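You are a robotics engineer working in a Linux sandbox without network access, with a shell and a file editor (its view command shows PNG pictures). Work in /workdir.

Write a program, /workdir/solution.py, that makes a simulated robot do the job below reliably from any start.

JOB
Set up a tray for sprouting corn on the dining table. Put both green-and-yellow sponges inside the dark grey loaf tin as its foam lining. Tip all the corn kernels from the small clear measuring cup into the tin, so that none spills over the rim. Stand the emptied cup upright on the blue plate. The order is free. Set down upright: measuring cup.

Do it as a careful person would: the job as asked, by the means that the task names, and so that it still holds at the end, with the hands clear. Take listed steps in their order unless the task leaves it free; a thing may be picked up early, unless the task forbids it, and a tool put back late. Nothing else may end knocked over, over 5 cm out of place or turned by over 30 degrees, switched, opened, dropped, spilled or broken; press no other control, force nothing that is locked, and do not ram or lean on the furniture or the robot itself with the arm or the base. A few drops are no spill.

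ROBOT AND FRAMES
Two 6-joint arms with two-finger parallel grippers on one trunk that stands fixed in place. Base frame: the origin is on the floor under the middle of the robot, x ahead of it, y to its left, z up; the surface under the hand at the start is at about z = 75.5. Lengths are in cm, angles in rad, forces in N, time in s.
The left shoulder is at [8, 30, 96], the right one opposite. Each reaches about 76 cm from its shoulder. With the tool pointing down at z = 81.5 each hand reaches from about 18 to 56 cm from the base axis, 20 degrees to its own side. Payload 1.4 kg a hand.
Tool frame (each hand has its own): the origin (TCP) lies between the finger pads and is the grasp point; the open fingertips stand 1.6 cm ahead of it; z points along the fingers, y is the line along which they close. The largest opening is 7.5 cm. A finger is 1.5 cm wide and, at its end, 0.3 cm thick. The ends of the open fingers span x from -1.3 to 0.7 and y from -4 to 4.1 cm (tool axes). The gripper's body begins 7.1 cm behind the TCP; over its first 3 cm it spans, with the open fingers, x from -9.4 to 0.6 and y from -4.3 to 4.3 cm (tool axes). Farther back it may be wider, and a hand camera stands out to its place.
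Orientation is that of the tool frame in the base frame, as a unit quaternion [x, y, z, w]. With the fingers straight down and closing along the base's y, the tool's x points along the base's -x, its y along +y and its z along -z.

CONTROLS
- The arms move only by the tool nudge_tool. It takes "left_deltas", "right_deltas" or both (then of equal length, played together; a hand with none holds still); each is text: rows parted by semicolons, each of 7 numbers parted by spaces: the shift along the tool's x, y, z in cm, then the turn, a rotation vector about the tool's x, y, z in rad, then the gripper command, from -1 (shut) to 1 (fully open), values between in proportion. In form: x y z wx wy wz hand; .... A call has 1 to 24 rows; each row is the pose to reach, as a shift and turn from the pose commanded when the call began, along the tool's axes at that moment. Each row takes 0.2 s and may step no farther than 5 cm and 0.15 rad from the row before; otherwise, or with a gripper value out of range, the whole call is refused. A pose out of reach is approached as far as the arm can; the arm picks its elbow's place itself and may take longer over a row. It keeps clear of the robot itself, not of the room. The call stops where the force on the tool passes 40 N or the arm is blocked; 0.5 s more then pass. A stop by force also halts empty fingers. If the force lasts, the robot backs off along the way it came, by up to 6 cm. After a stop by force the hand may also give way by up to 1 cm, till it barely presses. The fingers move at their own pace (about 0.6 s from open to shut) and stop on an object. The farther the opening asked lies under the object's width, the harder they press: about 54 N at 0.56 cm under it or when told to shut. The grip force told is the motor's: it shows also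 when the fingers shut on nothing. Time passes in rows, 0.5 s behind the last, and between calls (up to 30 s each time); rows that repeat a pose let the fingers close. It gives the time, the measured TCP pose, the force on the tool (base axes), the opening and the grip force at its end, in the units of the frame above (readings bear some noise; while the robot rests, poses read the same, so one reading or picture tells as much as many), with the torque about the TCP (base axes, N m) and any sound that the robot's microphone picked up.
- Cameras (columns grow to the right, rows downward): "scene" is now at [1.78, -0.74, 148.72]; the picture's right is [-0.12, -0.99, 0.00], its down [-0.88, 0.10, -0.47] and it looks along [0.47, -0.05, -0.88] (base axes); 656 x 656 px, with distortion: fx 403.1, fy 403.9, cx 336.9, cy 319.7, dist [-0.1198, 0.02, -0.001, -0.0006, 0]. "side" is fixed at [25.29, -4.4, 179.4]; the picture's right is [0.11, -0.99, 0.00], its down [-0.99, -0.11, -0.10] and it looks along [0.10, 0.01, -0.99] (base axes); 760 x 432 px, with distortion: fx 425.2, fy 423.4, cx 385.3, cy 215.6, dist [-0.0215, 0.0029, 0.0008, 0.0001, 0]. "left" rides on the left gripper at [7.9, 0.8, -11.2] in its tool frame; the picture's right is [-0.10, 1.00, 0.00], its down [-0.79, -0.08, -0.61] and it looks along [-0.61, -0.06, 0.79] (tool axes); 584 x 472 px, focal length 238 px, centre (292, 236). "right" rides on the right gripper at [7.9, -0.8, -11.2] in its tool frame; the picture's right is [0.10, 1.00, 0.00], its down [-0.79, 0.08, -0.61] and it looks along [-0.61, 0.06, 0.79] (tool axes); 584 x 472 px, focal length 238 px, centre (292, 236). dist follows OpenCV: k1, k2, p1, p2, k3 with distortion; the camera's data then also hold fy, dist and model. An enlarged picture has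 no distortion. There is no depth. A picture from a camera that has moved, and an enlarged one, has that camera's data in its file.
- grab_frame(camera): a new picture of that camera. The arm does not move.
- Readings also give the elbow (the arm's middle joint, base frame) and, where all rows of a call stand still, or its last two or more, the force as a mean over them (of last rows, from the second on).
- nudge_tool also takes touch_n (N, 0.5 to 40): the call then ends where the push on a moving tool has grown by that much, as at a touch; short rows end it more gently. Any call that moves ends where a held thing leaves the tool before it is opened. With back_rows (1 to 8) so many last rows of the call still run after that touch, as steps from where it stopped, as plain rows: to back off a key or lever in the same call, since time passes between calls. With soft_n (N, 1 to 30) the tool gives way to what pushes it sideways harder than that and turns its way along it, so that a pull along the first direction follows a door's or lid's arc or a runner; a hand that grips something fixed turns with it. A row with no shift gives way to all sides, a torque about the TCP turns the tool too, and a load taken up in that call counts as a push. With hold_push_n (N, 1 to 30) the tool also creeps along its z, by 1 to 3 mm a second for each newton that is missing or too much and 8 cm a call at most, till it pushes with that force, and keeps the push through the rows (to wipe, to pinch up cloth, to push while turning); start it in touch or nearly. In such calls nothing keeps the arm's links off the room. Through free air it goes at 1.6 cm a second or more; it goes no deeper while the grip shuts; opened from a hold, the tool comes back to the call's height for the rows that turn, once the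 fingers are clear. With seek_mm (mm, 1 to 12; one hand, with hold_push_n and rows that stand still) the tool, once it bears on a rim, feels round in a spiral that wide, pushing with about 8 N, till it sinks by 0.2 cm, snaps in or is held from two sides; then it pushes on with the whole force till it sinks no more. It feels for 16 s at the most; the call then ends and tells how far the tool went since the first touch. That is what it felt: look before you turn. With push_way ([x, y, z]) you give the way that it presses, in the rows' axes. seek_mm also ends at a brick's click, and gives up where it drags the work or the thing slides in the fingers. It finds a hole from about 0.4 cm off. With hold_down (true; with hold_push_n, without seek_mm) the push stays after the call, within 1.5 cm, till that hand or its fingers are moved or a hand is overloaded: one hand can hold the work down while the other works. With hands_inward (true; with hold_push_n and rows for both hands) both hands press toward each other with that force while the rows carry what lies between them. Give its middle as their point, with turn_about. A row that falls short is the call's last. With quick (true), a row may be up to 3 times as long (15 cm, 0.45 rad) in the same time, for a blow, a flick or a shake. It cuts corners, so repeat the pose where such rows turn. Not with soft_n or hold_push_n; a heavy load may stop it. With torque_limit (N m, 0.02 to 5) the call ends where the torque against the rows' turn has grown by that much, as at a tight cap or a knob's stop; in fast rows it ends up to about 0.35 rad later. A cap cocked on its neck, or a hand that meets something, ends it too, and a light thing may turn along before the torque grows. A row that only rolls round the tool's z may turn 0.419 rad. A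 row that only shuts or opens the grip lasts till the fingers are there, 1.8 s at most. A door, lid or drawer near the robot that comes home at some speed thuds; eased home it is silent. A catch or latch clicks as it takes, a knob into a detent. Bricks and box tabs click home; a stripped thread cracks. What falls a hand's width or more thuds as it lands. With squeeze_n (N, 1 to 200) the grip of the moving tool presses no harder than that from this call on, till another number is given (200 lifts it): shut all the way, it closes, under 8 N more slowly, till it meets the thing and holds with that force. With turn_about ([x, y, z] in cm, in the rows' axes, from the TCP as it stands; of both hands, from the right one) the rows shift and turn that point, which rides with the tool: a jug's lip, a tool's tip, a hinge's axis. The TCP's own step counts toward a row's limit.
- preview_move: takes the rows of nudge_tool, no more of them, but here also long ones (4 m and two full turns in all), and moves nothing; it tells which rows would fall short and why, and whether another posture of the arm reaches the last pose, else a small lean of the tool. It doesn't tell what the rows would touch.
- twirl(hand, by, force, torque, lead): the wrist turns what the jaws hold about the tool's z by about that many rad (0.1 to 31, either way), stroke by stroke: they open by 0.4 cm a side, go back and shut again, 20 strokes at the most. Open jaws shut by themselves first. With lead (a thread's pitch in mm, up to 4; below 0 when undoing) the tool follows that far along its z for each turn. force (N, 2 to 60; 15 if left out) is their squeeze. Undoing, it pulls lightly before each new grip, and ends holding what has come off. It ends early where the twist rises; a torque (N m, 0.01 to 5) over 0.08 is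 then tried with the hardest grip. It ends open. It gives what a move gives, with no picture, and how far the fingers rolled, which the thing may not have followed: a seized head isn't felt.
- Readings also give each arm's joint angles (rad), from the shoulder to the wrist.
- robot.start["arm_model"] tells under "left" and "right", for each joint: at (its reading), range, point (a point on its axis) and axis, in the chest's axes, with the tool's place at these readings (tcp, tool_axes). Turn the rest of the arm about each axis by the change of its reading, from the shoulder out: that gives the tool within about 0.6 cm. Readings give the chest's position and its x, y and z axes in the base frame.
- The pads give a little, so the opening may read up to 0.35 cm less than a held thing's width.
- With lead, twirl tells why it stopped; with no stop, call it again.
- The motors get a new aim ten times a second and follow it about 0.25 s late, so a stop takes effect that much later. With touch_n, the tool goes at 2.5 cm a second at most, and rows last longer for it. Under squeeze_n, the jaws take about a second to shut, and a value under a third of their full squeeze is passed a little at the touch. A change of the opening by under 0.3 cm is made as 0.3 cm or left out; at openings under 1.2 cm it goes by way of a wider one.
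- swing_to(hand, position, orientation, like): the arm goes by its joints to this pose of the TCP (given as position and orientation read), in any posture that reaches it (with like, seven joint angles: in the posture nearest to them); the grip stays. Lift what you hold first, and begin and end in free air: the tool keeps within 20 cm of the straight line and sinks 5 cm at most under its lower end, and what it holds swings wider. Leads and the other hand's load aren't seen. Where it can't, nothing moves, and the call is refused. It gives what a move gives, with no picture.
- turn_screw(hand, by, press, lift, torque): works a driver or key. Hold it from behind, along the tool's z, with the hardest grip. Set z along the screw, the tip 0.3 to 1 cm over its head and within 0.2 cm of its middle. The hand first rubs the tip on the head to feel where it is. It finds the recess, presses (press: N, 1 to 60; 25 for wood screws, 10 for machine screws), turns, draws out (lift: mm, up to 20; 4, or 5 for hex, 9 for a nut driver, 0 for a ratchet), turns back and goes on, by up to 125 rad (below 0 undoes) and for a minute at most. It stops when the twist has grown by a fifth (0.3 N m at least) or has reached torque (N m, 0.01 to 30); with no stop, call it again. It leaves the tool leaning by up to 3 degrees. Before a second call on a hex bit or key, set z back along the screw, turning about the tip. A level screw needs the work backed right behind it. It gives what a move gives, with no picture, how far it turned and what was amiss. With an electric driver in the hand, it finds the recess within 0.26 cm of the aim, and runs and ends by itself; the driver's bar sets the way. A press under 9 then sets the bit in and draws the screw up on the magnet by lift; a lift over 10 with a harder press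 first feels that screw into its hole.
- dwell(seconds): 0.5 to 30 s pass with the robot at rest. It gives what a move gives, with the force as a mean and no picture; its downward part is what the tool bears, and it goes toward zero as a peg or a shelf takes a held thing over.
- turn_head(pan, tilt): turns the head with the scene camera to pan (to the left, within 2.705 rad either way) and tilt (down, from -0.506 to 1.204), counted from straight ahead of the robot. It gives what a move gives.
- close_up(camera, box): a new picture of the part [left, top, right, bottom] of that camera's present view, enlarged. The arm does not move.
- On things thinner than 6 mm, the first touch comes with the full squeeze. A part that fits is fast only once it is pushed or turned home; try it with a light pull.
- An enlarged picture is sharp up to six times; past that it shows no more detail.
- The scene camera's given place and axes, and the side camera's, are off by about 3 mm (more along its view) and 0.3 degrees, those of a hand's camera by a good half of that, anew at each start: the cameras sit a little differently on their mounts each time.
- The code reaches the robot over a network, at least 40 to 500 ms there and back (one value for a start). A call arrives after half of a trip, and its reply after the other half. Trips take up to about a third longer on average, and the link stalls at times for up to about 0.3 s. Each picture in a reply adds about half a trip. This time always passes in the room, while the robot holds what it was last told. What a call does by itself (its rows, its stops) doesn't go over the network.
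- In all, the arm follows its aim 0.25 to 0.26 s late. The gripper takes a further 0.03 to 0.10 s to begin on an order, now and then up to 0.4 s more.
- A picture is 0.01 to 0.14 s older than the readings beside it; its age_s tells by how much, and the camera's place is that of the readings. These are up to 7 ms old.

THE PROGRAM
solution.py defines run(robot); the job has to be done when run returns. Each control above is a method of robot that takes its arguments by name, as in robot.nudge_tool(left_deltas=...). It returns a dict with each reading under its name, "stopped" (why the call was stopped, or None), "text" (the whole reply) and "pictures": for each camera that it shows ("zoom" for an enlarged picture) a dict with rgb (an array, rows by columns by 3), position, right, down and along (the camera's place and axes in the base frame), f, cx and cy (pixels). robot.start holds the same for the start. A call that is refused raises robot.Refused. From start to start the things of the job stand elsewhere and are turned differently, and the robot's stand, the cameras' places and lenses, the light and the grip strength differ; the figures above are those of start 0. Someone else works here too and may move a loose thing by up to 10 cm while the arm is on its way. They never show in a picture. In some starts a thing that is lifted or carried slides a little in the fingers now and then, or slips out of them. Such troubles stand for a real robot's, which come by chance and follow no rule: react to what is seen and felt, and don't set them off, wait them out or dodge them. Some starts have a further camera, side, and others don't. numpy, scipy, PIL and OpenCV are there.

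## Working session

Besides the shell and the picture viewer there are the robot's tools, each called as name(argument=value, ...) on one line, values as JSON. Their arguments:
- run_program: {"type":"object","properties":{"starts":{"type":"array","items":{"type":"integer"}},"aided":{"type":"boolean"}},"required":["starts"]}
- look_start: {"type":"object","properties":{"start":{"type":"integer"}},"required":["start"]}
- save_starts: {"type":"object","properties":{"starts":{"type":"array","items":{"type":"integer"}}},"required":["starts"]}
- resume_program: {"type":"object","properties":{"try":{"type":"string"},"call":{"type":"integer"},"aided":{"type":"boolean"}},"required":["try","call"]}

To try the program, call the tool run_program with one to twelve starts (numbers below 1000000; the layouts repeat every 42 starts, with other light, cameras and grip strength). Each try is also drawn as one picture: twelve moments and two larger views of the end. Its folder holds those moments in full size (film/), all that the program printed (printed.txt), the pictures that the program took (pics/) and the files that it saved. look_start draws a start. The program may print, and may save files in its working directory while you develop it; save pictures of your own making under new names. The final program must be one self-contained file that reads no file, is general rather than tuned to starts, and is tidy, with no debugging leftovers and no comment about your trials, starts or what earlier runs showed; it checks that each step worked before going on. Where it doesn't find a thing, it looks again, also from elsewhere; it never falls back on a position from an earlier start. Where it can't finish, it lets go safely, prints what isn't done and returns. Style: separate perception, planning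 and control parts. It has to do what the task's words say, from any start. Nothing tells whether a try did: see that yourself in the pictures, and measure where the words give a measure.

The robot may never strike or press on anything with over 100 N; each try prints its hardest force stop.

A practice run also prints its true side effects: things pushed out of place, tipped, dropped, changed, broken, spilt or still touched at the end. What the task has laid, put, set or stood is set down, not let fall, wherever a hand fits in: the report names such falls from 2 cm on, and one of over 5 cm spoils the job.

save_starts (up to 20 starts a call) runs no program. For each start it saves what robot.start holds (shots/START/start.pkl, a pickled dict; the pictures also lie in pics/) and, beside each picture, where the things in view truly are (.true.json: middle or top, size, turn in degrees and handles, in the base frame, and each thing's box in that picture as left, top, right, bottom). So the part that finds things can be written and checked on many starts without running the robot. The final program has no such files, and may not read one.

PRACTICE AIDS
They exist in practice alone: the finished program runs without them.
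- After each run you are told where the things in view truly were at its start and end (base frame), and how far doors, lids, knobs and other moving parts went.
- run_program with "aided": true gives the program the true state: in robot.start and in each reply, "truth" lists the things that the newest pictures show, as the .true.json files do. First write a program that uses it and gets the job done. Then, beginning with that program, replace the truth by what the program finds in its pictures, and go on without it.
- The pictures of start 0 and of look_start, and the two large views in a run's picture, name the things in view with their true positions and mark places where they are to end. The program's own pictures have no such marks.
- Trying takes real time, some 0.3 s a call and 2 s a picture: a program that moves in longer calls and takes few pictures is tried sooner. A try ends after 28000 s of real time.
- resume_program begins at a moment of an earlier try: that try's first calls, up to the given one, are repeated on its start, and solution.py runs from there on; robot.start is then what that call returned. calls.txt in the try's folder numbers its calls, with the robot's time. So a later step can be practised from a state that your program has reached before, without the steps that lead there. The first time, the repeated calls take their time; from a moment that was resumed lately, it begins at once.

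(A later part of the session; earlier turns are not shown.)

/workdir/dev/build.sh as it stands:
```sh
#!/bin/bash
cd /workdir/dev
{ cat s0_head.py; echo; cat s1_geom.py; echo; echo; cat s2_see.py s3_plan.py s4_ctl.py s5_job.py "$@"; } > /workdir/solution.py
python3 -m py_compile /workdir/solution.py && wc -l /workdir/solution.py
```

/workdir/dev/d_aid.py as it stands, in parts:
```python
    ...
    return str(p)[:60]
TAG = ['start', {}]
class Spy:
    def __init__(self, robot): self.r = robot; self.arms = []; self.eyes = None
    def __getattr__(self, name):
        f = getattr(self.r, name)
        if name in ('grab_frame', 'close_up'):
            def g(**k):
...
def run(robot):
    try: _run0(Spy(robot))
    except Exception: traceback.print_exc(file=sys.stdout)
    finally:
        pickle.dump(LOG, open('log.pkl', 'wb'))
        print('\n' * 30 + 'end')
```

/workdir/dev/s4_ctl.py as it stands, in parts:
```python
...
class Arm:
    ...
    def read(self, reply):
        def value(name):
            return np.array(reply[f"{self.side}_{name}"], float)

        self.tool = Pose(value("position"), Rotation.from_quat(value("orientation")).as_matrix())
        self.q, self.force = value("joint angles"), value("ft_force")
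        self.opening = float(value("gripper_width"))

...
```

View /workdir/runs/011_start2/film.png

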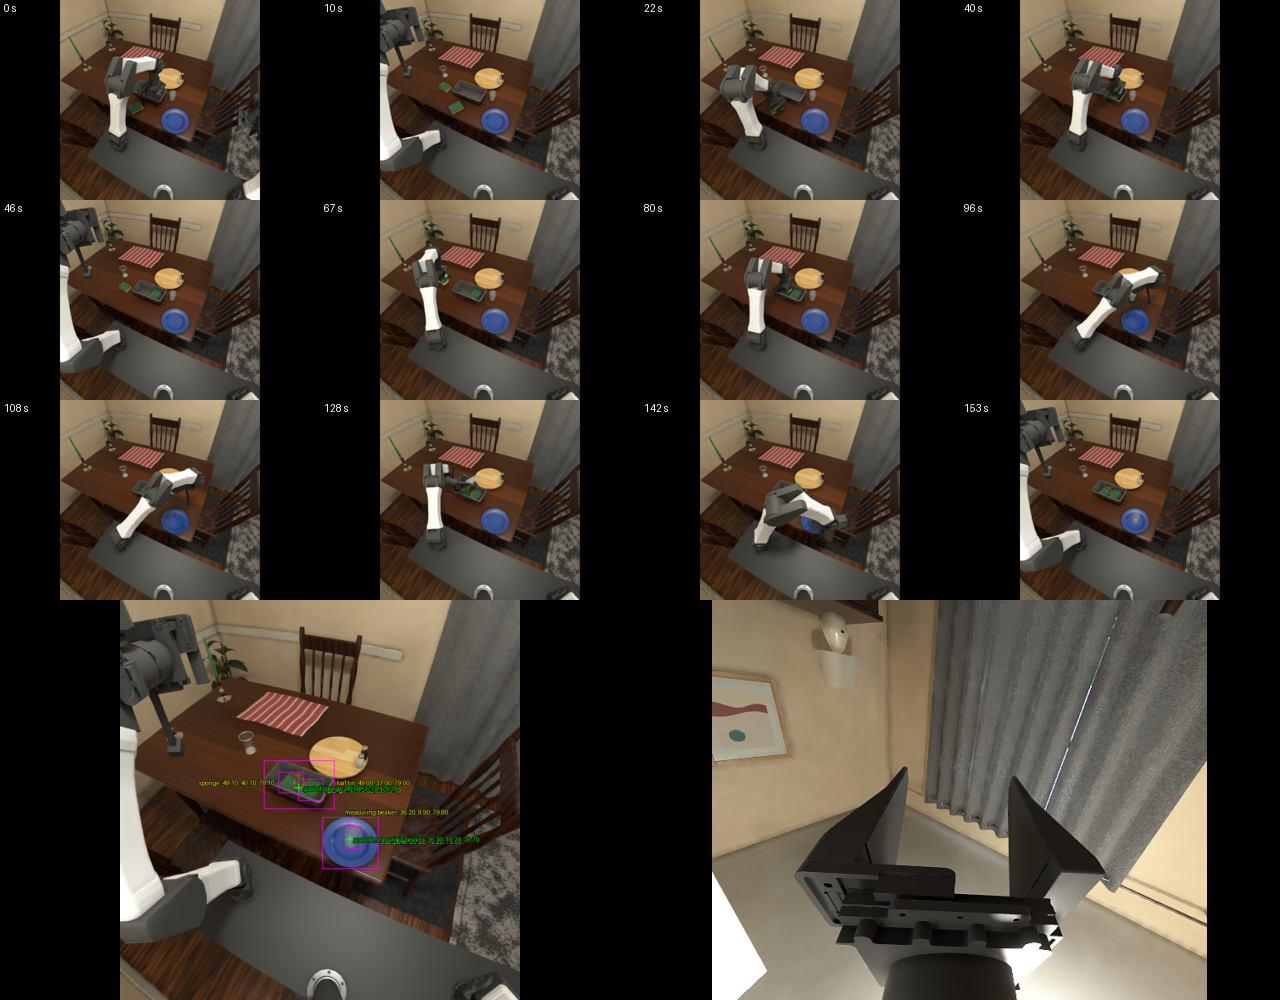

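```bash
cd /workdir/dev; cat > pr.sh <<'EOF'
#!/bin/bash
cat $(ls -d /workdir/runs/$1* | awk '{print length, $0}' | sort -n | head -1 | cut -d' ' -f2)/printed.txt | grep -v '^$' | sed "s/'//g; s/measuring beaker/cup/; s/loaf tin/tin/; s/side plate/plate/; s/sponge,/sp/g; s/  */ /g; s/\[ /[/g; s/ \]/]/g" | cut -c1-${2:-230}
EOF
./pr.sh 011_start2
```

```text
 shot 0 scene start [(sp [33.6, 40.2, 77.1], 78.7, 148), (tin, [49.0, 37.0, 79.0], 0, -90.0), (sp [46.6, 60.2, 77.1], 78.7, -95), (cup, [53.4, 19.3, 79.3], 0, -19.0), (plate, [36.3, 10.2, 76.6], 0, -16.0)]
 shot 1 left start [(sp [33.6, 40.2, 77.1], 78.7, 148), (tin, [49.0, 37.0, 79.0], 0, -90.0), (sp [46.6, 60.2, 77.1], 78.7, -95), (cup, [53.4, 19.3, 79.3], 0, -19.0), (plate, [36.3, 10.2, 76.6], 0, -16.0)]
 shot 2 right start [(sp [33.6, 40.2, 77.1], 78.7, 148), (tin, [49.0, 37.0, 79.0], 0, -90.0), (sp [46.6, 60.2, 77.1], 78.7, -95), (cup, [53.4, 19.3, 79.3], 0, -19.0), (plate, [36.3, 10.2, 76.6], 0, -16.0)]
 t5.3 left n17 at[27.58 44.72 132.78] off[0.13 0.03 -0.31] [-0.4 0.7 -0.3] F[-0.5 0.9 -5.4] w7.49 gf0.0 room0.64
 t9.6 right n17 at[27.59 -44.64 132.54] off[0.14 0.03 -0.55] [0.7 0.7 0.2] F[0.2 -0.5 -3.] w7.49 gf0.2 room0.64
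 shot 3 scene survey [(sp [33.6, 40.2, 77.1], 78.7, 148), (tin, [49.0, 37.0, 79.0], 0, -90.0), (sp [46.6, 60.2, 77.1], 78.7, -95), (cup, [53.4, 19.3, 79.3], 0, -19.0), (plate, [36.3, 10.2, 76.6], 0, -16.0)]
 shot 4 zoom survey 
 -> survey (1.2s) tin [48.56 36.17 75.5] yaw90 up[0. 0. 1.] | plate [35.63 9.43 75.5] yaw-1 up[0. 0. 1.] | cup [52.84 18.48 75.5] yaw-0 up[0. 0. 1.] corn True | sp [33.15 39.3 77.1] yaw149 up[0. 0. 1.] | sp [45.97 58.99 77.1] yaw8
== take_sponge ([33.15 39.3 77.1] yaw149 up[0. 0. 1.], [33.15 39.3 78.41] yaw149 up[0.29 -0.18 -0.94])
 t16.8 left n19 at[33.2 39.27 85.22] off[0.05 -0.03 0.31] [0.3 -0.4 0.1] F[1.6 1.9 2.5] w7.49 gf0.0 room0.80
 shot 5 left sponge [(sp [33.6, 40.2, 77.1], 78.7, 148), (tin, [49.0, 37.0, 79.0], 0, -90.0), (sp [46.6, 60.2, 77.1], 78.7, -95), (cup, [53.4, 19.3, 79.3], 0, -19.0), (plate, [36.3, 10.2, 76.6], 0, -16.0)]
 fits [(0.96, 1.0), (0.47, 1.0)]
 -> sponge (0.2s) seen [33.73 40.52 77.76] yaw149 up[-0.01 -0.01 1.] upright [33.63 40.45 77.74] shift [0.48 1.15 0.64] moved False
 t18.4 left n2 at[33.76 40.36 81.96] off[0.19 -0.12 0.42] [0.3 -0.2 0.1] F[0.9 0.2 1.8] w7.49 gf0.0 room0.76
 shot 6 left sponge [(sp [33.6, 40.2, 77.1], 78.7, 148), (tin, [49.0, 37.0, 79.0], 0, -90.0), (sp [46.6, 60.2, 77.1], 78.7, -95), (cup, [53.4, 19.3, 79.3], 0, -19.0), (plate, [36.3, 10.2, 76.6], 0, -16.0)]
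 fits [(0.95, 1.0), (0.48, 1.0)]
 -> sponge (0.2s) seen [33.56 40.77 77.58] yaw149 up[-0.02 -0.01 1.] upright [33.45 40.73 77.58] shift [0.31 1.43 0.48] moved False
 t20.0 left n2 at[33.47 40.88 79.98] off[0.2 0.03 0.31] [0.3 -0.2 0.4] F[-0.6 -0.4 1.6] w7.49 gf0.0 room0.71
 shot 7 left sponge [(sp [33.6, 40.2, 77.1], 78.7, 148), (tin, [49.0, 37.0, 79.0], 0, -90.0), (sp [46.6, 60.2, 77.1], 78.7, -95), (cup, [53.4, 19.3, 79.3], 0, -19.0), (plate, [36.3, 10.2, 76.6], 0, -16.0)]
 fits [(0.95, 0.89), (0.38, 0.93)]
 -> sponge (0.2s) seen [33.46 40.83 77.5] yaw149 up[-0.05 -0.02 1.] upright [33.35 40.78 77.5] shift [0.2 1.48 0.4] moved False
 t21.6 left n2 at[33.39 40.76 78.78] off[0.24 0.01 0.28] [0.2 -0.3 0.1] F[1.1 -0.7 2.4] w7.49 gf0.1 room0.67
 shot 8 left sponge [(sp [33.6, 40.2, 77.1], 78.7, 148), (tin, [49.0, 37.0, 79.0], 0, -90.0), (sp [46.6, 60.2, 77.1], 78.7, -95), (cup, [53.4, 19.3, 79.3], 0, -19.0), (plate, [36.3, 10.2, 76.6], 0, -16.0)]
 fits [(0.93, 0.74), (0.35, 0.87)]
 -> sponge (0.2s) seen [33.45 40.76 77.49] yaw149 up[-0.06 -0.02 1.] upright [33.37 40.74 77.48] shift [0.22 1.44 0.38] moved False
 t26.4 left n1 at[33.31 40.8 78.64] off[0.16 0.05 0.14] [0.2 -0.5 0.2] F[-0.6 -0.5 2.1] w3.43 gf9.5 room0.67
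 t28.1 left n5 at[33.08 40.6 88.06] off[-0.23 -0.2 -0.58] [-0.3 0.7 0.] F[-0.8 -1.1 -3.2] w3.17 gf9.2 room0.85
 shot 9 left held_sponge [(sp [33.2, 40.0, 86.0], 88.0, 148), (tin, [49.0, 37.0, 79.0], 0, -90.0), (sp [46.6, 60.2, 77.1], 78.7, -95), (cup, [53.4, 19.3, 79.3], 0, -19.0), (plate, [36.3, 10.2, 76.6], 0, -16.0)]
 fits [(0.74, 0.21), (0.33, 0.23)]
 -> held_sponge (0.1s) [0.63 0. 1.71] yaw-0 up[-0.34 -0. -0.94]
== lay_sponge ([0.63 0. 1.71] yaw-0 up[-0.34 -0. -0.94])
 t32.9 left n13 at[48.72 31.8 89.93] off[0.16 0.03 0.61] [0.1 -1.1 -0.1] F[-4.4 0.1 0.3] w3.17 gf9.1 room0.79
 shot 10 left tin [(sp [48.8, 31.9, 88.0], 89.9, 179), (tin, [49.0, 37.0, 79.0], 0, -90.0), (sp [46.6, 60.2, 77.1], 78.7, -95), (cup, [53.4, 19.3, 79.3], 0, -19.0), (plate, [36.3, 10.2, 76.6], 0, -16.0)]
 fits [(0.89, 0.78)]
 -> tin (0.2s) seen [49.83 36.47 75.69] yaw91 up[-0.04 0. 1.] upright [49.28 36.48 75.67] shift [0.72 0.31 0.17] moved False
 shot 11 left held_sponge [(sp [48.8, 31.9, 88.0], 89.9, 179), (tin, [49.0, 37.0, 79.0], 0, -90.0), (sp [46.6, 60.2, 77.1], 78.7, -95), (cup, [53.4, 19.3, 79.3], 0, -19.0), (plate, [36.3, 10.2, 76.6], 0, -16.0)]
 fits [(0.88, 0.2), (0.35, 0.21)]
 -> held_sponge (0.1s) [0.52 0. 2.03] yaw-0 up[-0.31 -0. -0.95]
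 t34.9 left n2 at[49.04 32.02 86.91] off[0.06 -0.03 0.66] [-0. -0.7 -0.5] F[-1.6 -0.8 1.5] w3.17 gf9.0 room0.92
 shot 12 left tin [(sp [49.1, 31.9, 84.9], 86.9, 180), (tin, [49.0, 37.0, 79.0], 0, -90.0), (sp [46.6, 60.2, 77.1], 78.7, -95), (cup, [53.4, 19.3, 79.3], 0, -19.0), (plate, [36.3, 10.2, 76.6], 0, -16.0)]
 fits [(0.85, 0.75)]
 -> tin (0.2s) seen [49.66 36.66 75.72] yaw91 up[-0.03 0.01 1.] upright [49.3 36.72 75.73] shift [0.74 0.55 0.23] moved False
 t36.9 left n4 at[49.33 32.12 83.51] off[0.22 -0.22 0.55] [0. -0.5 -0.5] F[-1. -0.3 0.7] w3.17 gf9.0 room1.03
 t38.4 left n4 at[49.01 32.3 80.3] off[0.06 -0.24 0.54] [0. 0.1 -0.3] F[0.3 -1.2 2.4] w3.17 gf8.9 room1.14
 t39.5 left n1 at[49.09 32.39 80.24] off[0.14 -0.15 0.48] [0. -0.1 -0.3] F[2.3 -1. 1.5] w6.96 gf0.0 room1.14
 t42.1 left n9 at[48.79 32.3 87.41] off[-0.3 -0.09 -0.83] [-0. 1.2 0.1] F[3.8 0.5 -3.] w6.96 gf0.0 room0.86
 t45.8 left n15 at[27.58 44.64 132.79] off[0.13 -0.05 -0.3] [0.2 0. -0.6] F[1.4 -1.1 -0.1] w6.96 gf0.1 room0.64
 shot 13 scene survey [(sp [49.1, 32.0, 78.1], 80.1, 180), (tin, [49.0, 37.0, 79.0], 0, -90.0), (sp [46.6, 60.2, 77.1], 78.7, -95), (cup, [53.4, 19.3, 79.3], 0, -19.0), (plate, [36.3, 10.2, 76.6], 0, -16.0)]
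 shot 14 zoom survey 
 -> survey (1.3s) tin [48.5 36.17 75.5] yaw90 up[0. 0. 1.] | plate [35.63 9.43 75.5] yaw-1 up[0. 0. 1.] | cup [52.86 18.49 75.5] yaw-0 up[0. 0. 1.] corn True | sp [45.97 58.99 77.1] yaw87 up[0. 0. 1.] | sp [48.83 31.37 77.83] yaw-
== take_sponge ([45.97 58.99 77.1] yaw87 up[0. 0. 1.], [45.97 58.99 78.41] yaw-93 up[0.02 0.34 -0.94])
 t50.2 left n1 at[27.54 44.69 132.78] off[0.09 -0. -0.31] [0.2 0. -0.3] F[0.1 1.1 0.5] w7.46 gf0.0 room0.64
 t54.7 left n19 at[45.91 59. 85.27] off[-0.06 0.01 0.36] [0.4 -0.4 0.2] F[4.8 3.4 0.6] w7.46 gf0.1 room0.59
 shot 15 left sponge [(sp [49.1, 32.0, 78.1], 80.1, 180), (tin, [49.0, 37.0, 79.0], 0, -90.0), (sp [46.6, 60.2, 77.1], 78.7, -95), (cup, [53.4, 19.3, 79.3], 0, -19.0), (plate, [36.3, 10.2, 76.6], 0, -16.0)]
 fits [(0.99, 1.0), (0.5, 1.0)]
 -> sponge (0.2s) seen [46.76 60.92 78.03] yaw85 up[-0.03 0. 1.] upright [46.54 60.96 78.01] shift [0.57 1.97 0.91] moved False
 t56.3 left n2 at[46.47 60.77 82.04] off[-0.14 -0.18 0.28] [-0. 0.1 0.2] F[-6.8 -5.9 -0.1] w7.46 gf0.0 room0.67
 shot 16 left sponge [(sp [49.1, 32.0, 78.1], 80.1, 180), (tin, [49.0, 37.0, 79.0], 0, -90.0), (sp [46.6, 60.2, 77.1], 78.7, -95), (cup, [53.4, 19.3, 79.3], 0, -19.0), (plate, [36.3, 10.2, 76.6], 0, -16.0)]
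 fits [(0.99, 1.0), (0.5, 1.0)]
 -> sponge (0.2s) seen [46.53 61.15 77.84] yaw86 up[-0.03 0. 1.] upright [46.39 61.15 77.84] shift [0.42 2.16 0.74] moved False
 t58.0 left n2 at[46.8 61.36 80.81] off[0.27 0.03 0.74] [0.3 -0.5 -0.] F[1.9 0.5 1.5] w7.46 gf0.1 room0.74
 shot 17 left sponge [(sp [49.1, 32.0, 78.1], 80.1, 180), (tin, [49.0, 37.0, 79.0], 0, -90.0), (sp [46.6, 60.2, 77.1], 78.7, -95), (cup, [53.4, 19.3, 79.3], 0, -19.0), (plate, [36.3, 10.2, 76.6], 0, -16.0)]
 fits [(0.99, 0.86), (0.45, 0.94)]
 -> sponge (0.2s) seen [46.46 61.24 77.77] yaw86 up[-0.04 -0. 1.] upright [46.35 61.23 77.78] shift [0.37 2.24 0.68] moved False
 t59.6 left n2 at[46.36 61.09 78.86] off[0.28 -0.11 0.51] [0.4 -0.6 -0.1] F[-7.8 -5.4 1.2] w7.46 gf0.0 room0.80
 shot 18 left sponge [(sp [49.1, 32.0, 78.1], 80.1, 180), (tin, [49.0, 37.0, 79.0], 0, -90.0), (sp [46.6, 60.2, 77.1], 78.7, -95), (cup, [53.4, 19.3, 79.3], 0, -19.0), (plate, [36.3, 10.2, 76.6], 0, -16.0)]
 fits [(0.99, 0.69), (0.66, 0.54)]
 -> sponge (0.2s) seen [46.36 61.19 77.68] yaw86 up[-0.04 -0.01 1.] upright [46.31 61.18 77.68] shift [0.34 2.19 0.58] moved False
 t64.5 left n1 at[46.3 61.09 78.68] off[0.22 -0.11 0.33] [0.3 -0.6 -0.1] F[-0.9 -2. 1.4] w3.6 gf9.2 room0.80
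 t67.2 left n5 at[46.38 60.97 87.84] off[0.08 -0.12 -0.84] [-0.4 0.4 -0.] F[11.3 7. 1.3] w3.63 gf8.0 room0.48
 shot 19 left held_sponge [(sp [49.1, 32.0, 78.1], 80.1, 180), (tin, [49.0, 37.0, 79.0], 0, -90.0), (sp [46.5, 60.2, 85.8], 87.6, -96), (cup, [53.4, 19.3, 79.3], 0, -19.0), (plate, [36.3, 10.2, 76.6], 0, -16.0)]
 fits [(0.91, 0.2), (0.53, 0.23)]
 -> held_sponge (0.2s) [0.66 0. 1.47] yaw-180 up[-0.32 -0. -0.95]
== lay_sponge ([0.66 0. 1.47] yaw-180 up[-0.32 -0. -0.95])
 t74.1 left n22 at[48.8 40.17 89.65] off[0.13 0.11 0.54] [0.3 -0.7 0.4] F[2. 0.7 2.4] w3.37 gf9.3 room0.73
 shot 20 left tin [(sp [49.1, 32.0, 78.1], 80.1, 180), (tin, [49.0, 37.0, 79.0], 0, -90.0), (sp [49.0, 39.9, 87.9], 89.9, 0), (cup, [53.4, 19.3, 79.3], 0, -19.0), (plate, [36.3, 10.2, 76.6], 0, -16.0)]
 fits [(0.94, 0.84)]
 -> tin (0.2s) seen [49.83 36.99 75.98] yaw90 up[-0.05 0. 1.] upright [49.2 37.04 75.93] shift [0.7 0.87 0.43] moved False
 shot 21 left held_sponge [(sp [49.1, 32.0, 78.1], 80.1, 180), (tin, [49.0, 37.0, 79.0], 0, -90.0), (sp [49.0, 39.9, 87.9], 89.9, 0), (cup, [53.4, 19.3, 79.3], 0, -19.0), (plate, [36.3, 10.2, 76.6], 0, -16.0)]
 fits [(0.94, 0.21), (0.55, 0.21)]
 -> held_sponge (0.2s) [0.3 0. 1.77] yaw-180 up[-0.3 -0. -0.95]
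 t76.2 left n2 at[49.05 40.66 86.72] off[0.29 -0.17 0.46] [0.3 -0.5 -0.] F[-2.7 -1.7 2.] w3.37 gf9.0 room0.88
 shot 22 left tin [(sp [49.1, 32.0, 78.1], 80.1, 180), (tin, [49.0, 37.0, 79.0], 0, -90.0), (sp [49.4, 40.1, 85.0], 86.9, -1), (cup, [53.4, 19.3, 79.3], 0, -19.0), (plate, [36.3, 10.2, 76.6], 0, -16.0)]
 fits [(0.88, 0.8)]
 -> tin (0.2s) seen [49.68 37.28 75.95] yaw91 up[-0.04 0. 1.] upright [49.27 37.32 75.92] shift [0.77 1.15 0.42] moved False
 t78.3 left n4 at[48.78 41.3 83.44] off[0.13 -0.09 0.41] [0.3 -0.3 -0.] F[-4.9 -2.6 1.1] w3.37 gf9.1 room0.98
 t79.8 left n4 at[48.83 41.19 80.23] off[0.01 -0.11 0.44] [0.1 0. -0.2] F[-0.7 0.4 3.5] w3.37 gf9.5 room1.08
 t81.0 left n1 at[48.93 41.26 80.26] off[0.11 -0.04 0.47] [0.3 -0.2 -0.2] F[-1.6 -1.1 0.5] w6.96 gf0.0 room1.08
 t83.5 left n9 at[48.7 41.12 87.44] off[-0.23 -0.14 -0.82] [-0.3 1.3 -0.1] F[-1.2 -0.3 -2.7] w6.96 gf0.0 room0.80
 t87.0 left n14 at[27.72 44.59 133.14] off[0.27 -0.1 0.05] [0.3 0.2 -0.4] F[-0.1 0.5 -3.1] w6.96 gf0.1 room0.64
 shot 23 scene survey [(sp [49.1, 32.0, 78.1], 80.1, 180), (tin, [49.0, 37.0, 79.0], 0, -90.0), (sp [49.1, 40.7, 78.1], 80.1, 180), (cup, [53.4, 19.3, 79.3], 0, -19.0), (plate, [36.3, 10.2, 76.6], 0, -16.0)]
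 shot 24 zoom survey 
 -> survey (1.5s) tin [48.5 36.16 75.5] yaw90 up[0. 0. 1.] | plate [35.64 9.42 75.5] yaw-1 up[0. 0. 1.] | cup [52.86 18.49 75.5] yaw-0 up[0. 0. 1.] corn True | sp [48.84 31.41 77.84] yaw-2 up[0.02 -0.03 1.] | sp [48.82 40.07 77.84
== take_cup ([-0.3 0. 5.3] yaw180 up[0.84 0. -0.54], [52.86 18.49 75.5] yaw68 up[0. 0. 1.])
 t90.6 left n1 at[27.68 44.63 133.16] off[0.23 -0.06 0.07] [0.2 0. -0.3] F[0.6 0.4 -1.5] w7.46 gf0.1 room0.64
 t95.9 left n23 at[52.66 18.15 89.78] off[-0.08 -0.06 -0.02] [-0.5 0.1 0.] F[1.4 -1.7 0.3] w7.46 gf0.1 room0.10
 shot 25 left cup [(sp [49.1, 32.0, 78.1], 80.1, 180), (tin, [49.0, 37.0, 79.0], 0, -90.0), (sp [49.1, 40.7, 78.1], 80.1, 180), (cup, [53.4, 19.3, 79.3], 0, -19.0), (plate, [36.3, 10.2, 76.6], 0, -16.0)]
 fits [(1.0, 0.69)]
 -> cup (0.1s) seen [53.19 17.95 75.44] yaw67 up[-0.03 0.02 1.] upright [52.83 18.23 75.43] shift [-0.03 -0.25 -0.07] moved False
 t97.5 left n2 at[53.04 17.99 86.17] off[0.24 -0.03 0.42] [-0.6 -0.2 0.2] F[-0.4 1.4 1.4] w7.46 gf0.1 room0.28
 t98.4 left n1 at[52.52 17.99 85.38] off[0.05 0. 0.07] [-0.3 0.2 0.2] F[0.8 -0.7 0.4] w7.46 gf0.0 room0.30
 shot 26 left cup [(sp [49.1, 32.0, 78.1], 80.1, 180), (tin, [49.0, 37.0, 79.0], 0, -90.0), (sp [49.1, 40.7, 78.1], 80.1, 180), (cup, [53.4, 19.3, 79.3], 0, -19.0), (plate, [36.3, 10.2, 76.6], 0, -16.0)]
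 fits [(0.94, 1.0)]
 -> cup (0.1s) seen [53.29 18.15 75.38] yaw67 up[-0.05 0.03 1.] upright [52.77 18.41 75.36] shift [-0.09 -0.08 -0.14] moved False
 t100.1 left n2 at[52.9 17.93 81.09] off[0.29 -0.2 0.5] [-0.6 -0.4 -0.] F[-5.7 4.5 1.8] w7.46 gf0.1 room0.30
 t101.1 left n1 at[52.74 18.15 80.71] off[0.37 -0.18 0.55] [-0.9 -0.7 -0.1] F[0.6 -1. 1.5] w7.46 gf0.0 room0.30
 shot 27 left cup [(sp [49.1, 32.0, 78.1], 80.1, 180), (tin, [49.0, 37.0, 79.0], 0, -90.0), (sp [49.1, 40.7, 78.1], 80.1, 180), (cup, [53.4, 19.3, 79.3], 0, -19.0), (plate, [36.3, 10.2, 76.6], 0, -16.0)]
 fits [(1.0, 1.0)]
 -> cup (0.1s) seen [53.28 18.75 75.21] yaw67 up[-0.04 0.02 1.] upright [53.05 18.86 75.2] shift [0.2 0.37 -0.3] moved False
 t102.4 left n1 at[52.54 18.53 80.36] off[-0.03 -0.23 0.41] [-0.6 -0.4 -0.2] F[-3.3 1.3 1.2] w7.46 gf0.1 room0.30
 t103.3 left n1 at[52.98 18.53 80.34] off[0.01 -0.28 0.25] [-0.5 -0.4 -0.3] F[-1.5 1. 0.4] w7.46 gf0.1 room0.30
 shot 28 left cup [(sp [49.1, 32.0, 78.1], 80.1, 180), (tin, [49.0, 37.0, 79.0], 0, -90.0), (sp [49.1, 40.7, 78.1], 80.1, 180), (cup, [53.4, 19.3, 79.3], 0, -19.0), (plate, [36.3, 10.2, 76.6], 0, -16.0)]
 fits [(1.0, 1.0)]
 -> cup (0.1s) seen [53.24 18.87 75.2] yaw67 up[-0.04 0.02 1.] upright [53.05 18.99 75.21] shift [0.2 0.51 -0.29] moved False
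 t106.3 left n1 at[52.99 18.62 80.36] off[0.02 -0.19 0.27] [-0.5 -0.3 -0.1] F[-2.1 1.1 0.6] w4.98 gf10.7 room0.30
 t107.8 left n4 at[52.78 18.65 88.88] off[-0.21 0.03 -0.98] [0.6 1.1 -0.2] F[-0.4 1.4 -2.7] w4.98 gf11.2 room0.20
 shot 29 left held_cup [(sp [49.1, 32.0, 78.1], 80.1, 180), (tin, [49.0, 37.0, 79.0], 0, -90.0), (sp [49.1, 40.7, 78.1], 80.1, 180), (cup, [53.3, 19.3, 87.7], 1, -19.0), (plate, [36.3, 10.2, 76.6], 0, -16.0)]
 fits [(0.94, 0.59)]
 -> held_cup (0.1s) [3.97 -0.05 3.21] yaw180 up[-0.83 0. -0.56]
== pour ([-0.43 0.04 5.09] yaw180 up[0.83 0. -0.56])
 t110.8 left n9 at[45.99 34.08 89.75] off[-0.22 -0.1 -0.34] [0.2 1.2 0.1] F[4.6 -2.2 0.3] w4.98 gf11.3 room0.64
 shot 30 left tin [(sp [49.1, 32.0, 78.1], 80.1, 180), (tin, [49.0, 37.0, 79.0], 0, -90.0), (sp [49.1, 40.7, 78.1], 80.1, 180), (cup, [46.2, 34.3, 87.7], 6, -44.0), (plate, [36.3, 10.2, 76.6], 0, -16.0)]
 fits [(0.86, 0.62)]
 -> tin (0.2s) seen [49.93 36.58 76.25] yaw90 up[-0.04 0.02 1.] upright [49.39 36.84 76.15] shift [0.89 0.69 0.65] moved False
 t114.8 left n13 at[48.62 33.46 87.44] off[0.03 -0.03 0.18] [0.5 -0.3 -0.5] F[2.7 0.9 -0.2] w4.98 gf10.9 room0.37
 t117.9 left n12 at[49.15 34.02 85.2] off[0.08 0.04 0.32] [0.9 -0.5 -0.4] F[2.2 0. 0.8] w4.98 gf10.6 room0.27
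 t121.1 left n12 at[49.47 34.92 87.57] off[0.01 -0.04 0.08] [0.9 0. -0.4] F[4.6 2.9 0.1] w4.98 gf11.1 room0.15
 t124.2 left n12 at[49.56 36.11 90.55] off[0.05 -0.21 -0.2] [0.8 0.1 -0.6] F[4.7 5.2 -1.1] w4.98 gf11.2 room0.12
 t126.2 left n6 at[49.17 36.89 91.92] off[-0.09 -0.24 -0.75] [0.1 1.2 -0.3] F[4. 4.6 -2.9] w4.98 gf10.8 room0.04
 t134.6 left n26 at[47.28 35.1 90.36] off[0.08 -0.01 -0.49] [-0.4 0.6 -0.1] F[4.7 -1.3 -1.7] w4.95 gf9.6 room0.65
 shot 31 left held_cup [(sp [49.1, 32.0, 78.1], 80.1, -1), (tin, [49.0, 37.0, 79.0], 0, -90.0), (sp [49.1, 40.7, 78.1], 80.1, 180), (cup, [47.6, 35.5, 88.2], 3, -40.0), (plate, [36.3, 10.2, 76.6], 0, -16.0)]
 fits [(0.98, 0.6)]
 -> held_cup (0.1s) [4. -0.13 3.22] yaw-180 up[-0.83 0.01 -0.56]
== stand_cup ([-0.42 0.09 5.12] yaw179 up[0.83 0. -0.56])
 t138.6 left n12 at[35. 9.34 89.99] off[-0.25 0.1 -0.13] [-0.3 0.8 -0.1] F[-1.2 3.5 0.2] w4.88 gf14.0 room0.33
 shot 32 left plate [(sp [49.1, 32.0, 78.1], 80.1, -1), (tin, [49.0, 37.0, 79.0], 0, -90.0), (sp [49.1, 40.7, 78.1], 80.1, 180), (cup, [36.0, 10.6, 88.9], 4, -44.0), (plate, [36.3, 10.2, 76.6], 0, -16.0)]
 fits [(1.0, 0.49)]
 -> plate (0.1s) seen [35.7 8.03 75.06] yaw-1 up[-0. 0.04 1.] upright [35.67 8.62 75.02] shift [0.03 -0.81 -0.48] moved False
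 t140.3 left n3 at[35.57 8.23 84.71] off[0.04 -0.11 0.35] [-0.6 -0.2 0.] F[-0.8 3.9 2.] w4.88 gf14.4 room0.33
 t141.3 left n1 at[35.38 8.39 84.25] off[0.14 -0.16 0.36] [-0.4 -0.5 0.] F[0.1 1. 1.1] w4.88 gf14.4 room0.34
 shot 33 left plate [(sp [49.1, 32.0, 78.1], 80.1, -1), (tin, [49.0, 37.0, 79.0], 0, -90.0), (sp [49.1, 40.7, 78.1], 80.1, 180), (cup, [36.4, 9.7, 83.1], 2, -44.0), (plate, [36.3, 10.2, 76.6], 0, -16.0)]
 fits [(1.0, 0.6)]
 -> plate (0.1s) seen [35.72 8.45 74.96] yaw-1 up[-0. 0.06 1.] upright [35.68 8.98 74.97] shift [0.05 -0.44 -0.53] moved False
 shot 34 left held_cup [(sp [49.1, 32.0, 78.1], 80.1, -1), (tin, [49.0, 37.0, 79.0], 0, -90.0), (sp [49.1, 40.7, 78.1], 80.1, 180), (cup, [36.4, 9.7, 83.1], 2, -44.0), (plate, [36.3, 10.2, 76.6], 0, -16.0)]
 fits [(0.83, 0.6)]
 -> held_cup (0.1s) [3.97 -0.1 3.28] yaw-180 up[-0.82 0.01 -0.58]
 t143.6 left n4 at[35.35 8.71 80.93] off[0.16 -0.25 0.48] [-0.4 -0.9 -0.2] F[-0.7 2.2 3.5] w4.88 gf14.4 room0.38
 t144.8 left n1 at[35.29 8.79 80.78] off[0.1 -0.17 0.33] [-0.3 -0.8 -0.3] F[-1.2 0.8 0.9] w7.49 gf0.0 room0.38
 t146.5 left n4 at[35.24 9. 89.26] off[-0.05 0.21 -0.52] [0.7 0.5 0.1] F[-0.9 -0.5 -2.5] w7.49 gf0.0 room0.37
 t151.3 left n20 at[27.58 44.84 132.62] off[0.13 0.15 -0.47] [-0.9 0.3 -0.] F[0.9 -2.1 -2.] w7.49 gf0.0 room0.64
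 shot 35 scene survey [(sp [49.1, 32.0, 78.1], 80.1, -1), (tin, [49.0, 37.0, 79.0], 0, -90.0), (sp [49.1, 40.7, 78.1], 80.1, 180), (cup, [36.2, 9.9, 79.8], 0, -45.0), (plate, [36.3, 10.2, 76.6], 0, -16.0)]
 shot 36 zoom survey 
 -> survey (1.2s) tin [48.51 36.16 75.5] yaw90 up[0. 0. 1.] | plate [35.63 9.42 75.5] yaw-1 up[0. 0. 1.] | cup [35.76 9.17 76.1] yaw0 up[0. 0. 1.] corn False | sp [48.81 31.27 77.8] yaw-1 up[0.01 -0.01 1.] | sp [48.9 40.06 77.84] 
end
```

```bash
cd /workdir/dev; python3 - <<'EOF'
s=open('d_aid.py').read()
s=s.replace("""        print('\\n' * 30 + 'end')""","""        print('\\n' * 2000 + ' '.join(STORY))""")
s=s.replace("TAG = ['start', {}]","""TAG = ['start', {}]
STORY = []
_print0 = print
def print(*a, **k):
    if a and isinstance(a[0], str) and a[0].startswith(('Setback', 'Not done', '== ')): STORY.append(a[0].replace('== ', '').replace('_sponge', '').replace('Setback:', '!!'))
    _print0(*a, **k)""")
s=s.replace("except Exception: traceback.print_exc(file=sys.stdout)","except Exception as e: traceback.print_exc(file=sys.stdout); STORY.append('CRASH ' + repr(e))")
open('d_aid.py','w').write(s)
EOF
./build.sh d_aid.py
```

```text
1700 /workdir/solution.py
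```

run_program(starts=[0,1,12,25], aided=true)

```text
start 0: the program ran to its end; ended at 320 s after 159 calls; force stops 0; side effects: none; picture: runs/012_start0/film.png
truly, at the start (base frame, cm): sponge middle [41.9, 4.7, 77.1]; loaf tin middle [57.3, -4.9, 79.0], turned -135.0 degrees; sponge middle [73.5, 9.7, 77.1]; measuring beaker middle [49.4, -22.0, 79.3], turned 39.0 degrees; side plate middle [29.1, -14.3, 76.6], turned 34.0 degrees; salt shaker middle [59.3, -32.0, 81.5], turned -135.0 degrees; pepper shaker middle [62.9, -35.6, 81.5], turned -135.0 degrees; serving turntable middle [68.6, -26.2, 77.7], turned to -0.0 degrees (shut 0.0, open 360.0)
truly, at the end (base frame, cm): sponge middle [54.2, -8.1, 78.1]; loaf tin middle [57.4, -5.0, 79.0], turned -135.0 degrees; sponge middle [60.7, -1.7, 78.1]; measuring beaker middle [29.3, -13.5, 79.8], turned 56.0 degrees; side plate middle [29.1, -14.3, 76.6], turned 34.0 degrees
truly, parts that move: serving turntable turns from 0 (shut) to 360 (open) degrees: -0 at the start, -0 to -0 on the way, -0 at the end
.6], 0, 34.0)]
  shot 60 zoom survey 
  shot 61 zoom survey 
  shot 62 zoom survey 
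   -> survey (3.1s) tin [58.05 -4.78 75.5 ] yaw44 up[0. 0. 1.] | plate [ 29.27 -14.03  75.5 ] yaw0 up[0. 0. 1.] | cup None corn True | sp [61.92 -1.6  77.85] yaw134 up[-0.06 -0.08  1.  ] | sp [55.19 -8.2  77.84] yaw137 up[-0.06 -0.05  1.  ]
Not done: the cup was not found.
















































































































































































































































































































































































































































































































































































































































































































































































































































































































































































































































































































































































































































































































































































































































































































































































































































































































































































































































































































































































































































































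take lay slide slide take lay take_cup pour stand_cup !! no way to the plate. let_go take_cup pour stand_cup Not done: the cup was not found.

start 1: the program ran to its end; ended at 206 s after 121 calls; force stops 0; side effects: none; picture: runs/012_start1/film.png
truly, at the start (base frame, cm): sponge middle [41.5, 2.6, 77.1]; loaf tin middle [57.3, -4.9, 79.0], turned -135.0 degrees; sponge middle [77.6, 16.6, 77.1]; measuring beaker middle [47.2, -20.9, 79.3], turned 93.0 degrees; side plate middle [27.4, -13.2, 76.6], turned 45.0 degrees; salt shaker middle [59.3, -32.0, 81.5], turned -135.0 degrees; pepper shaker middle [62.9, -35.6, 81.5], turned -135.0 degrees; serving turntable middle [68.6, -26.2, 77.7], turned to -0.0 degrees (shut 0.0, open 360.0)
truly, at the end (base frame, cm): sponge middle [54.4, -8.4, 78.1]; loaf tin middle [57.7, -5.3, 79.0], turned -137.0 degrees; sponge middle [61.7, -1.5, 78.1]; measuring beaker middle [27.0, -13.8, 79.8], turned 91.0 degrees; side plate middle [27.4, -13.2, 76.6], turned 45.0 degrees
truly, parts that move: serving turntable turns from 0 (shut) to 360 (open) degrees: -0 at the start, -0 to -0 on the way, -0 at the end
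27.0, -13.8, 79.8], 0, 91.0), ('side plate', [27.4, -13.2, 76.6], 0, 45.0)]
  shot 49 zoom survey 
  shot 50 zoom survey 
  shot 51 zoom survey 
   -> survey (3.7s) tin [57.91 -5.43 75.5 ] yaw43 up[0. 0. 1.] | plate [ 27.49 -13.34  75.5 ] yaw0 up[0. 0. 1.] | cup None corn True | sp [62.33 -1.85 77.85] yaw133 up[-0.02 -0.05  1.  ] | sp [54.95 -8.77 77.85] yaw134 up[-0.04 -0.05  1.  ]
Not done: the cup was not found.





























































































































































































































































































































































































































































































































































































































































































































































































































































































































































































































































































































































































































































































































































































































































































































































































































































































































































































































































































































































































































































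


















take lay slide take lay take_cup pour stand_cup Not done: the cup was not found.

start 12: the program ran to its end; ended at 170 s after 95 calls; force stops 0; side effects: none; picture: runs/012_start12/film.png
truly, at the start (base frame, cm): sponge middle [45.6, 5.7, 77.1]; loaf tin middle [57.3, -4.9, 79.0], turned -135.0 degrees; sponge middle [77.1, 15.2, 77.1]; measuring beaker middle [48.1, -21.4, 79.3], turned 84.0 degrees; side plate middle [30.3, -15.5, 76.6], turned 57.0 degrees; salt shaker middle [59.3, -32.0, 81.5], turned -135.0 degrees; pepper shaker middle [62.9, -35.6, 81.5], turned -135.0 degrees; serving turntable middle [68.6, -26.2, 77.7], turned to -0.0 degrees (shut 0.0, open 360.0)
truly, at the end (base frame, cm): sponge middle [53.8, -8.4, 78.1]; loaf tin middle [57.3, -5.0, 79.0], turned -135.0 degrees; sponge middle [67.2, 15.4, 78.8]; measuring beaker middle [29.8, -15.6, 79.8], turned 78.0 degrees; side plate middle [30.3, -15.5, 76.6], turned 57.0 degrees
truly, parts that move: serving turntable turns from 0 (shut) to 360 (open) degrees: -0 at the start, -0 to -0 on the way, -0 at the end
35 up[-0.01 -0.02  1.  ]
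Not done: a sponge is not in the tin.
















































































































































































































































































































































































































































































































































































































































































































































































































































































































































































































































































































































































































































































































































































































































































































































































































































































































































































































































































































































































































































































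take lay slide !! a sponge is out of reach. let_go !! a sponge is out of reach. let_go !! a sponge is out of reach. let_go !! a sponge is out of reach. let_go !! a sponge is out of reach. let_go !! a sponge is out of reach. let_go !! a sponge is out of reach. let_go !! a sponge is out of reach. let_go !! a sponge is out of reach. let_go !! a sponge is out of reach. let_go take_cup pour stand_cup Not done: a sponge is not in the tin.

start 25: the program ran to its end; ended at 178 s after 118 calls; force stops 0; side effects: none; picture: runs/012_start25/film.png
truly, at the start (base frame, cm): sponge middle [58.3, -6.2, 77.1]; loaf tin middle [57.0, -24.0, 79.0], turned -180.0 degrees; sponge middle [76.1, -36.6, 77.1]; measuring beaker middle [39.0, -33.8, 79.3], turned -32.0 degrees; side plate middle [31.0, -12.0, 76.6], turned -180.0 degrees; salt shaker middle [39.3, -44.5, 81.5], turned 180.0 degrees; pepper shaker middle [39.3, -49.7, 81.5], turned 180.0 degrees; serving turntable middle [50.0, -47.0, 77.7], turned to -0.0 degrees (shut 0.0, open 360.0)
truly, at the end (base frame, cm): sponge middle [52.0, -24.0, 78.0]; loaf tin middle [57.0, -24.0, 79.0], turned -180.0 degrees; sponge middle [76.1, -36.6, 77.1]; measuring beaker middle [30.8, -12.0, 79.8], turned -31.0 degrees; side plate middle [31.0, -12.0, 76.6], turned -180.0 degrees
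truly, parts that move: serving turntable turns from 0 (shut) to 360 (open) degrees: -0 at the start, -0 to -0 on the way, -0 at the end


























































































































































































































































































































































































































































































































































































































































































































































































































































































































































































































































































































































































































































































































































































































































































































































































































































































































































































































































































































































































































































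take lay !! a sponge is out of reach. let_go !! a sponge is out of reach. let_go !! a sponge is out of reach. let_go !! a sponge is out of reach. let_go !! a sponge is out of reach. let_go !! a sponge is out of reach. let_go !! a sponge is out of reach. let_go !! a sponge is out of reach. let_go !! a sponge is out of reach. let_go !! a sponge is out of reach. let_go !! a sponge is out of reach. let_go take_cup pour stand_cup !! no way to the plate. let_go take_cup pour stand_cup Not done: a sponge is not in the tin.
```

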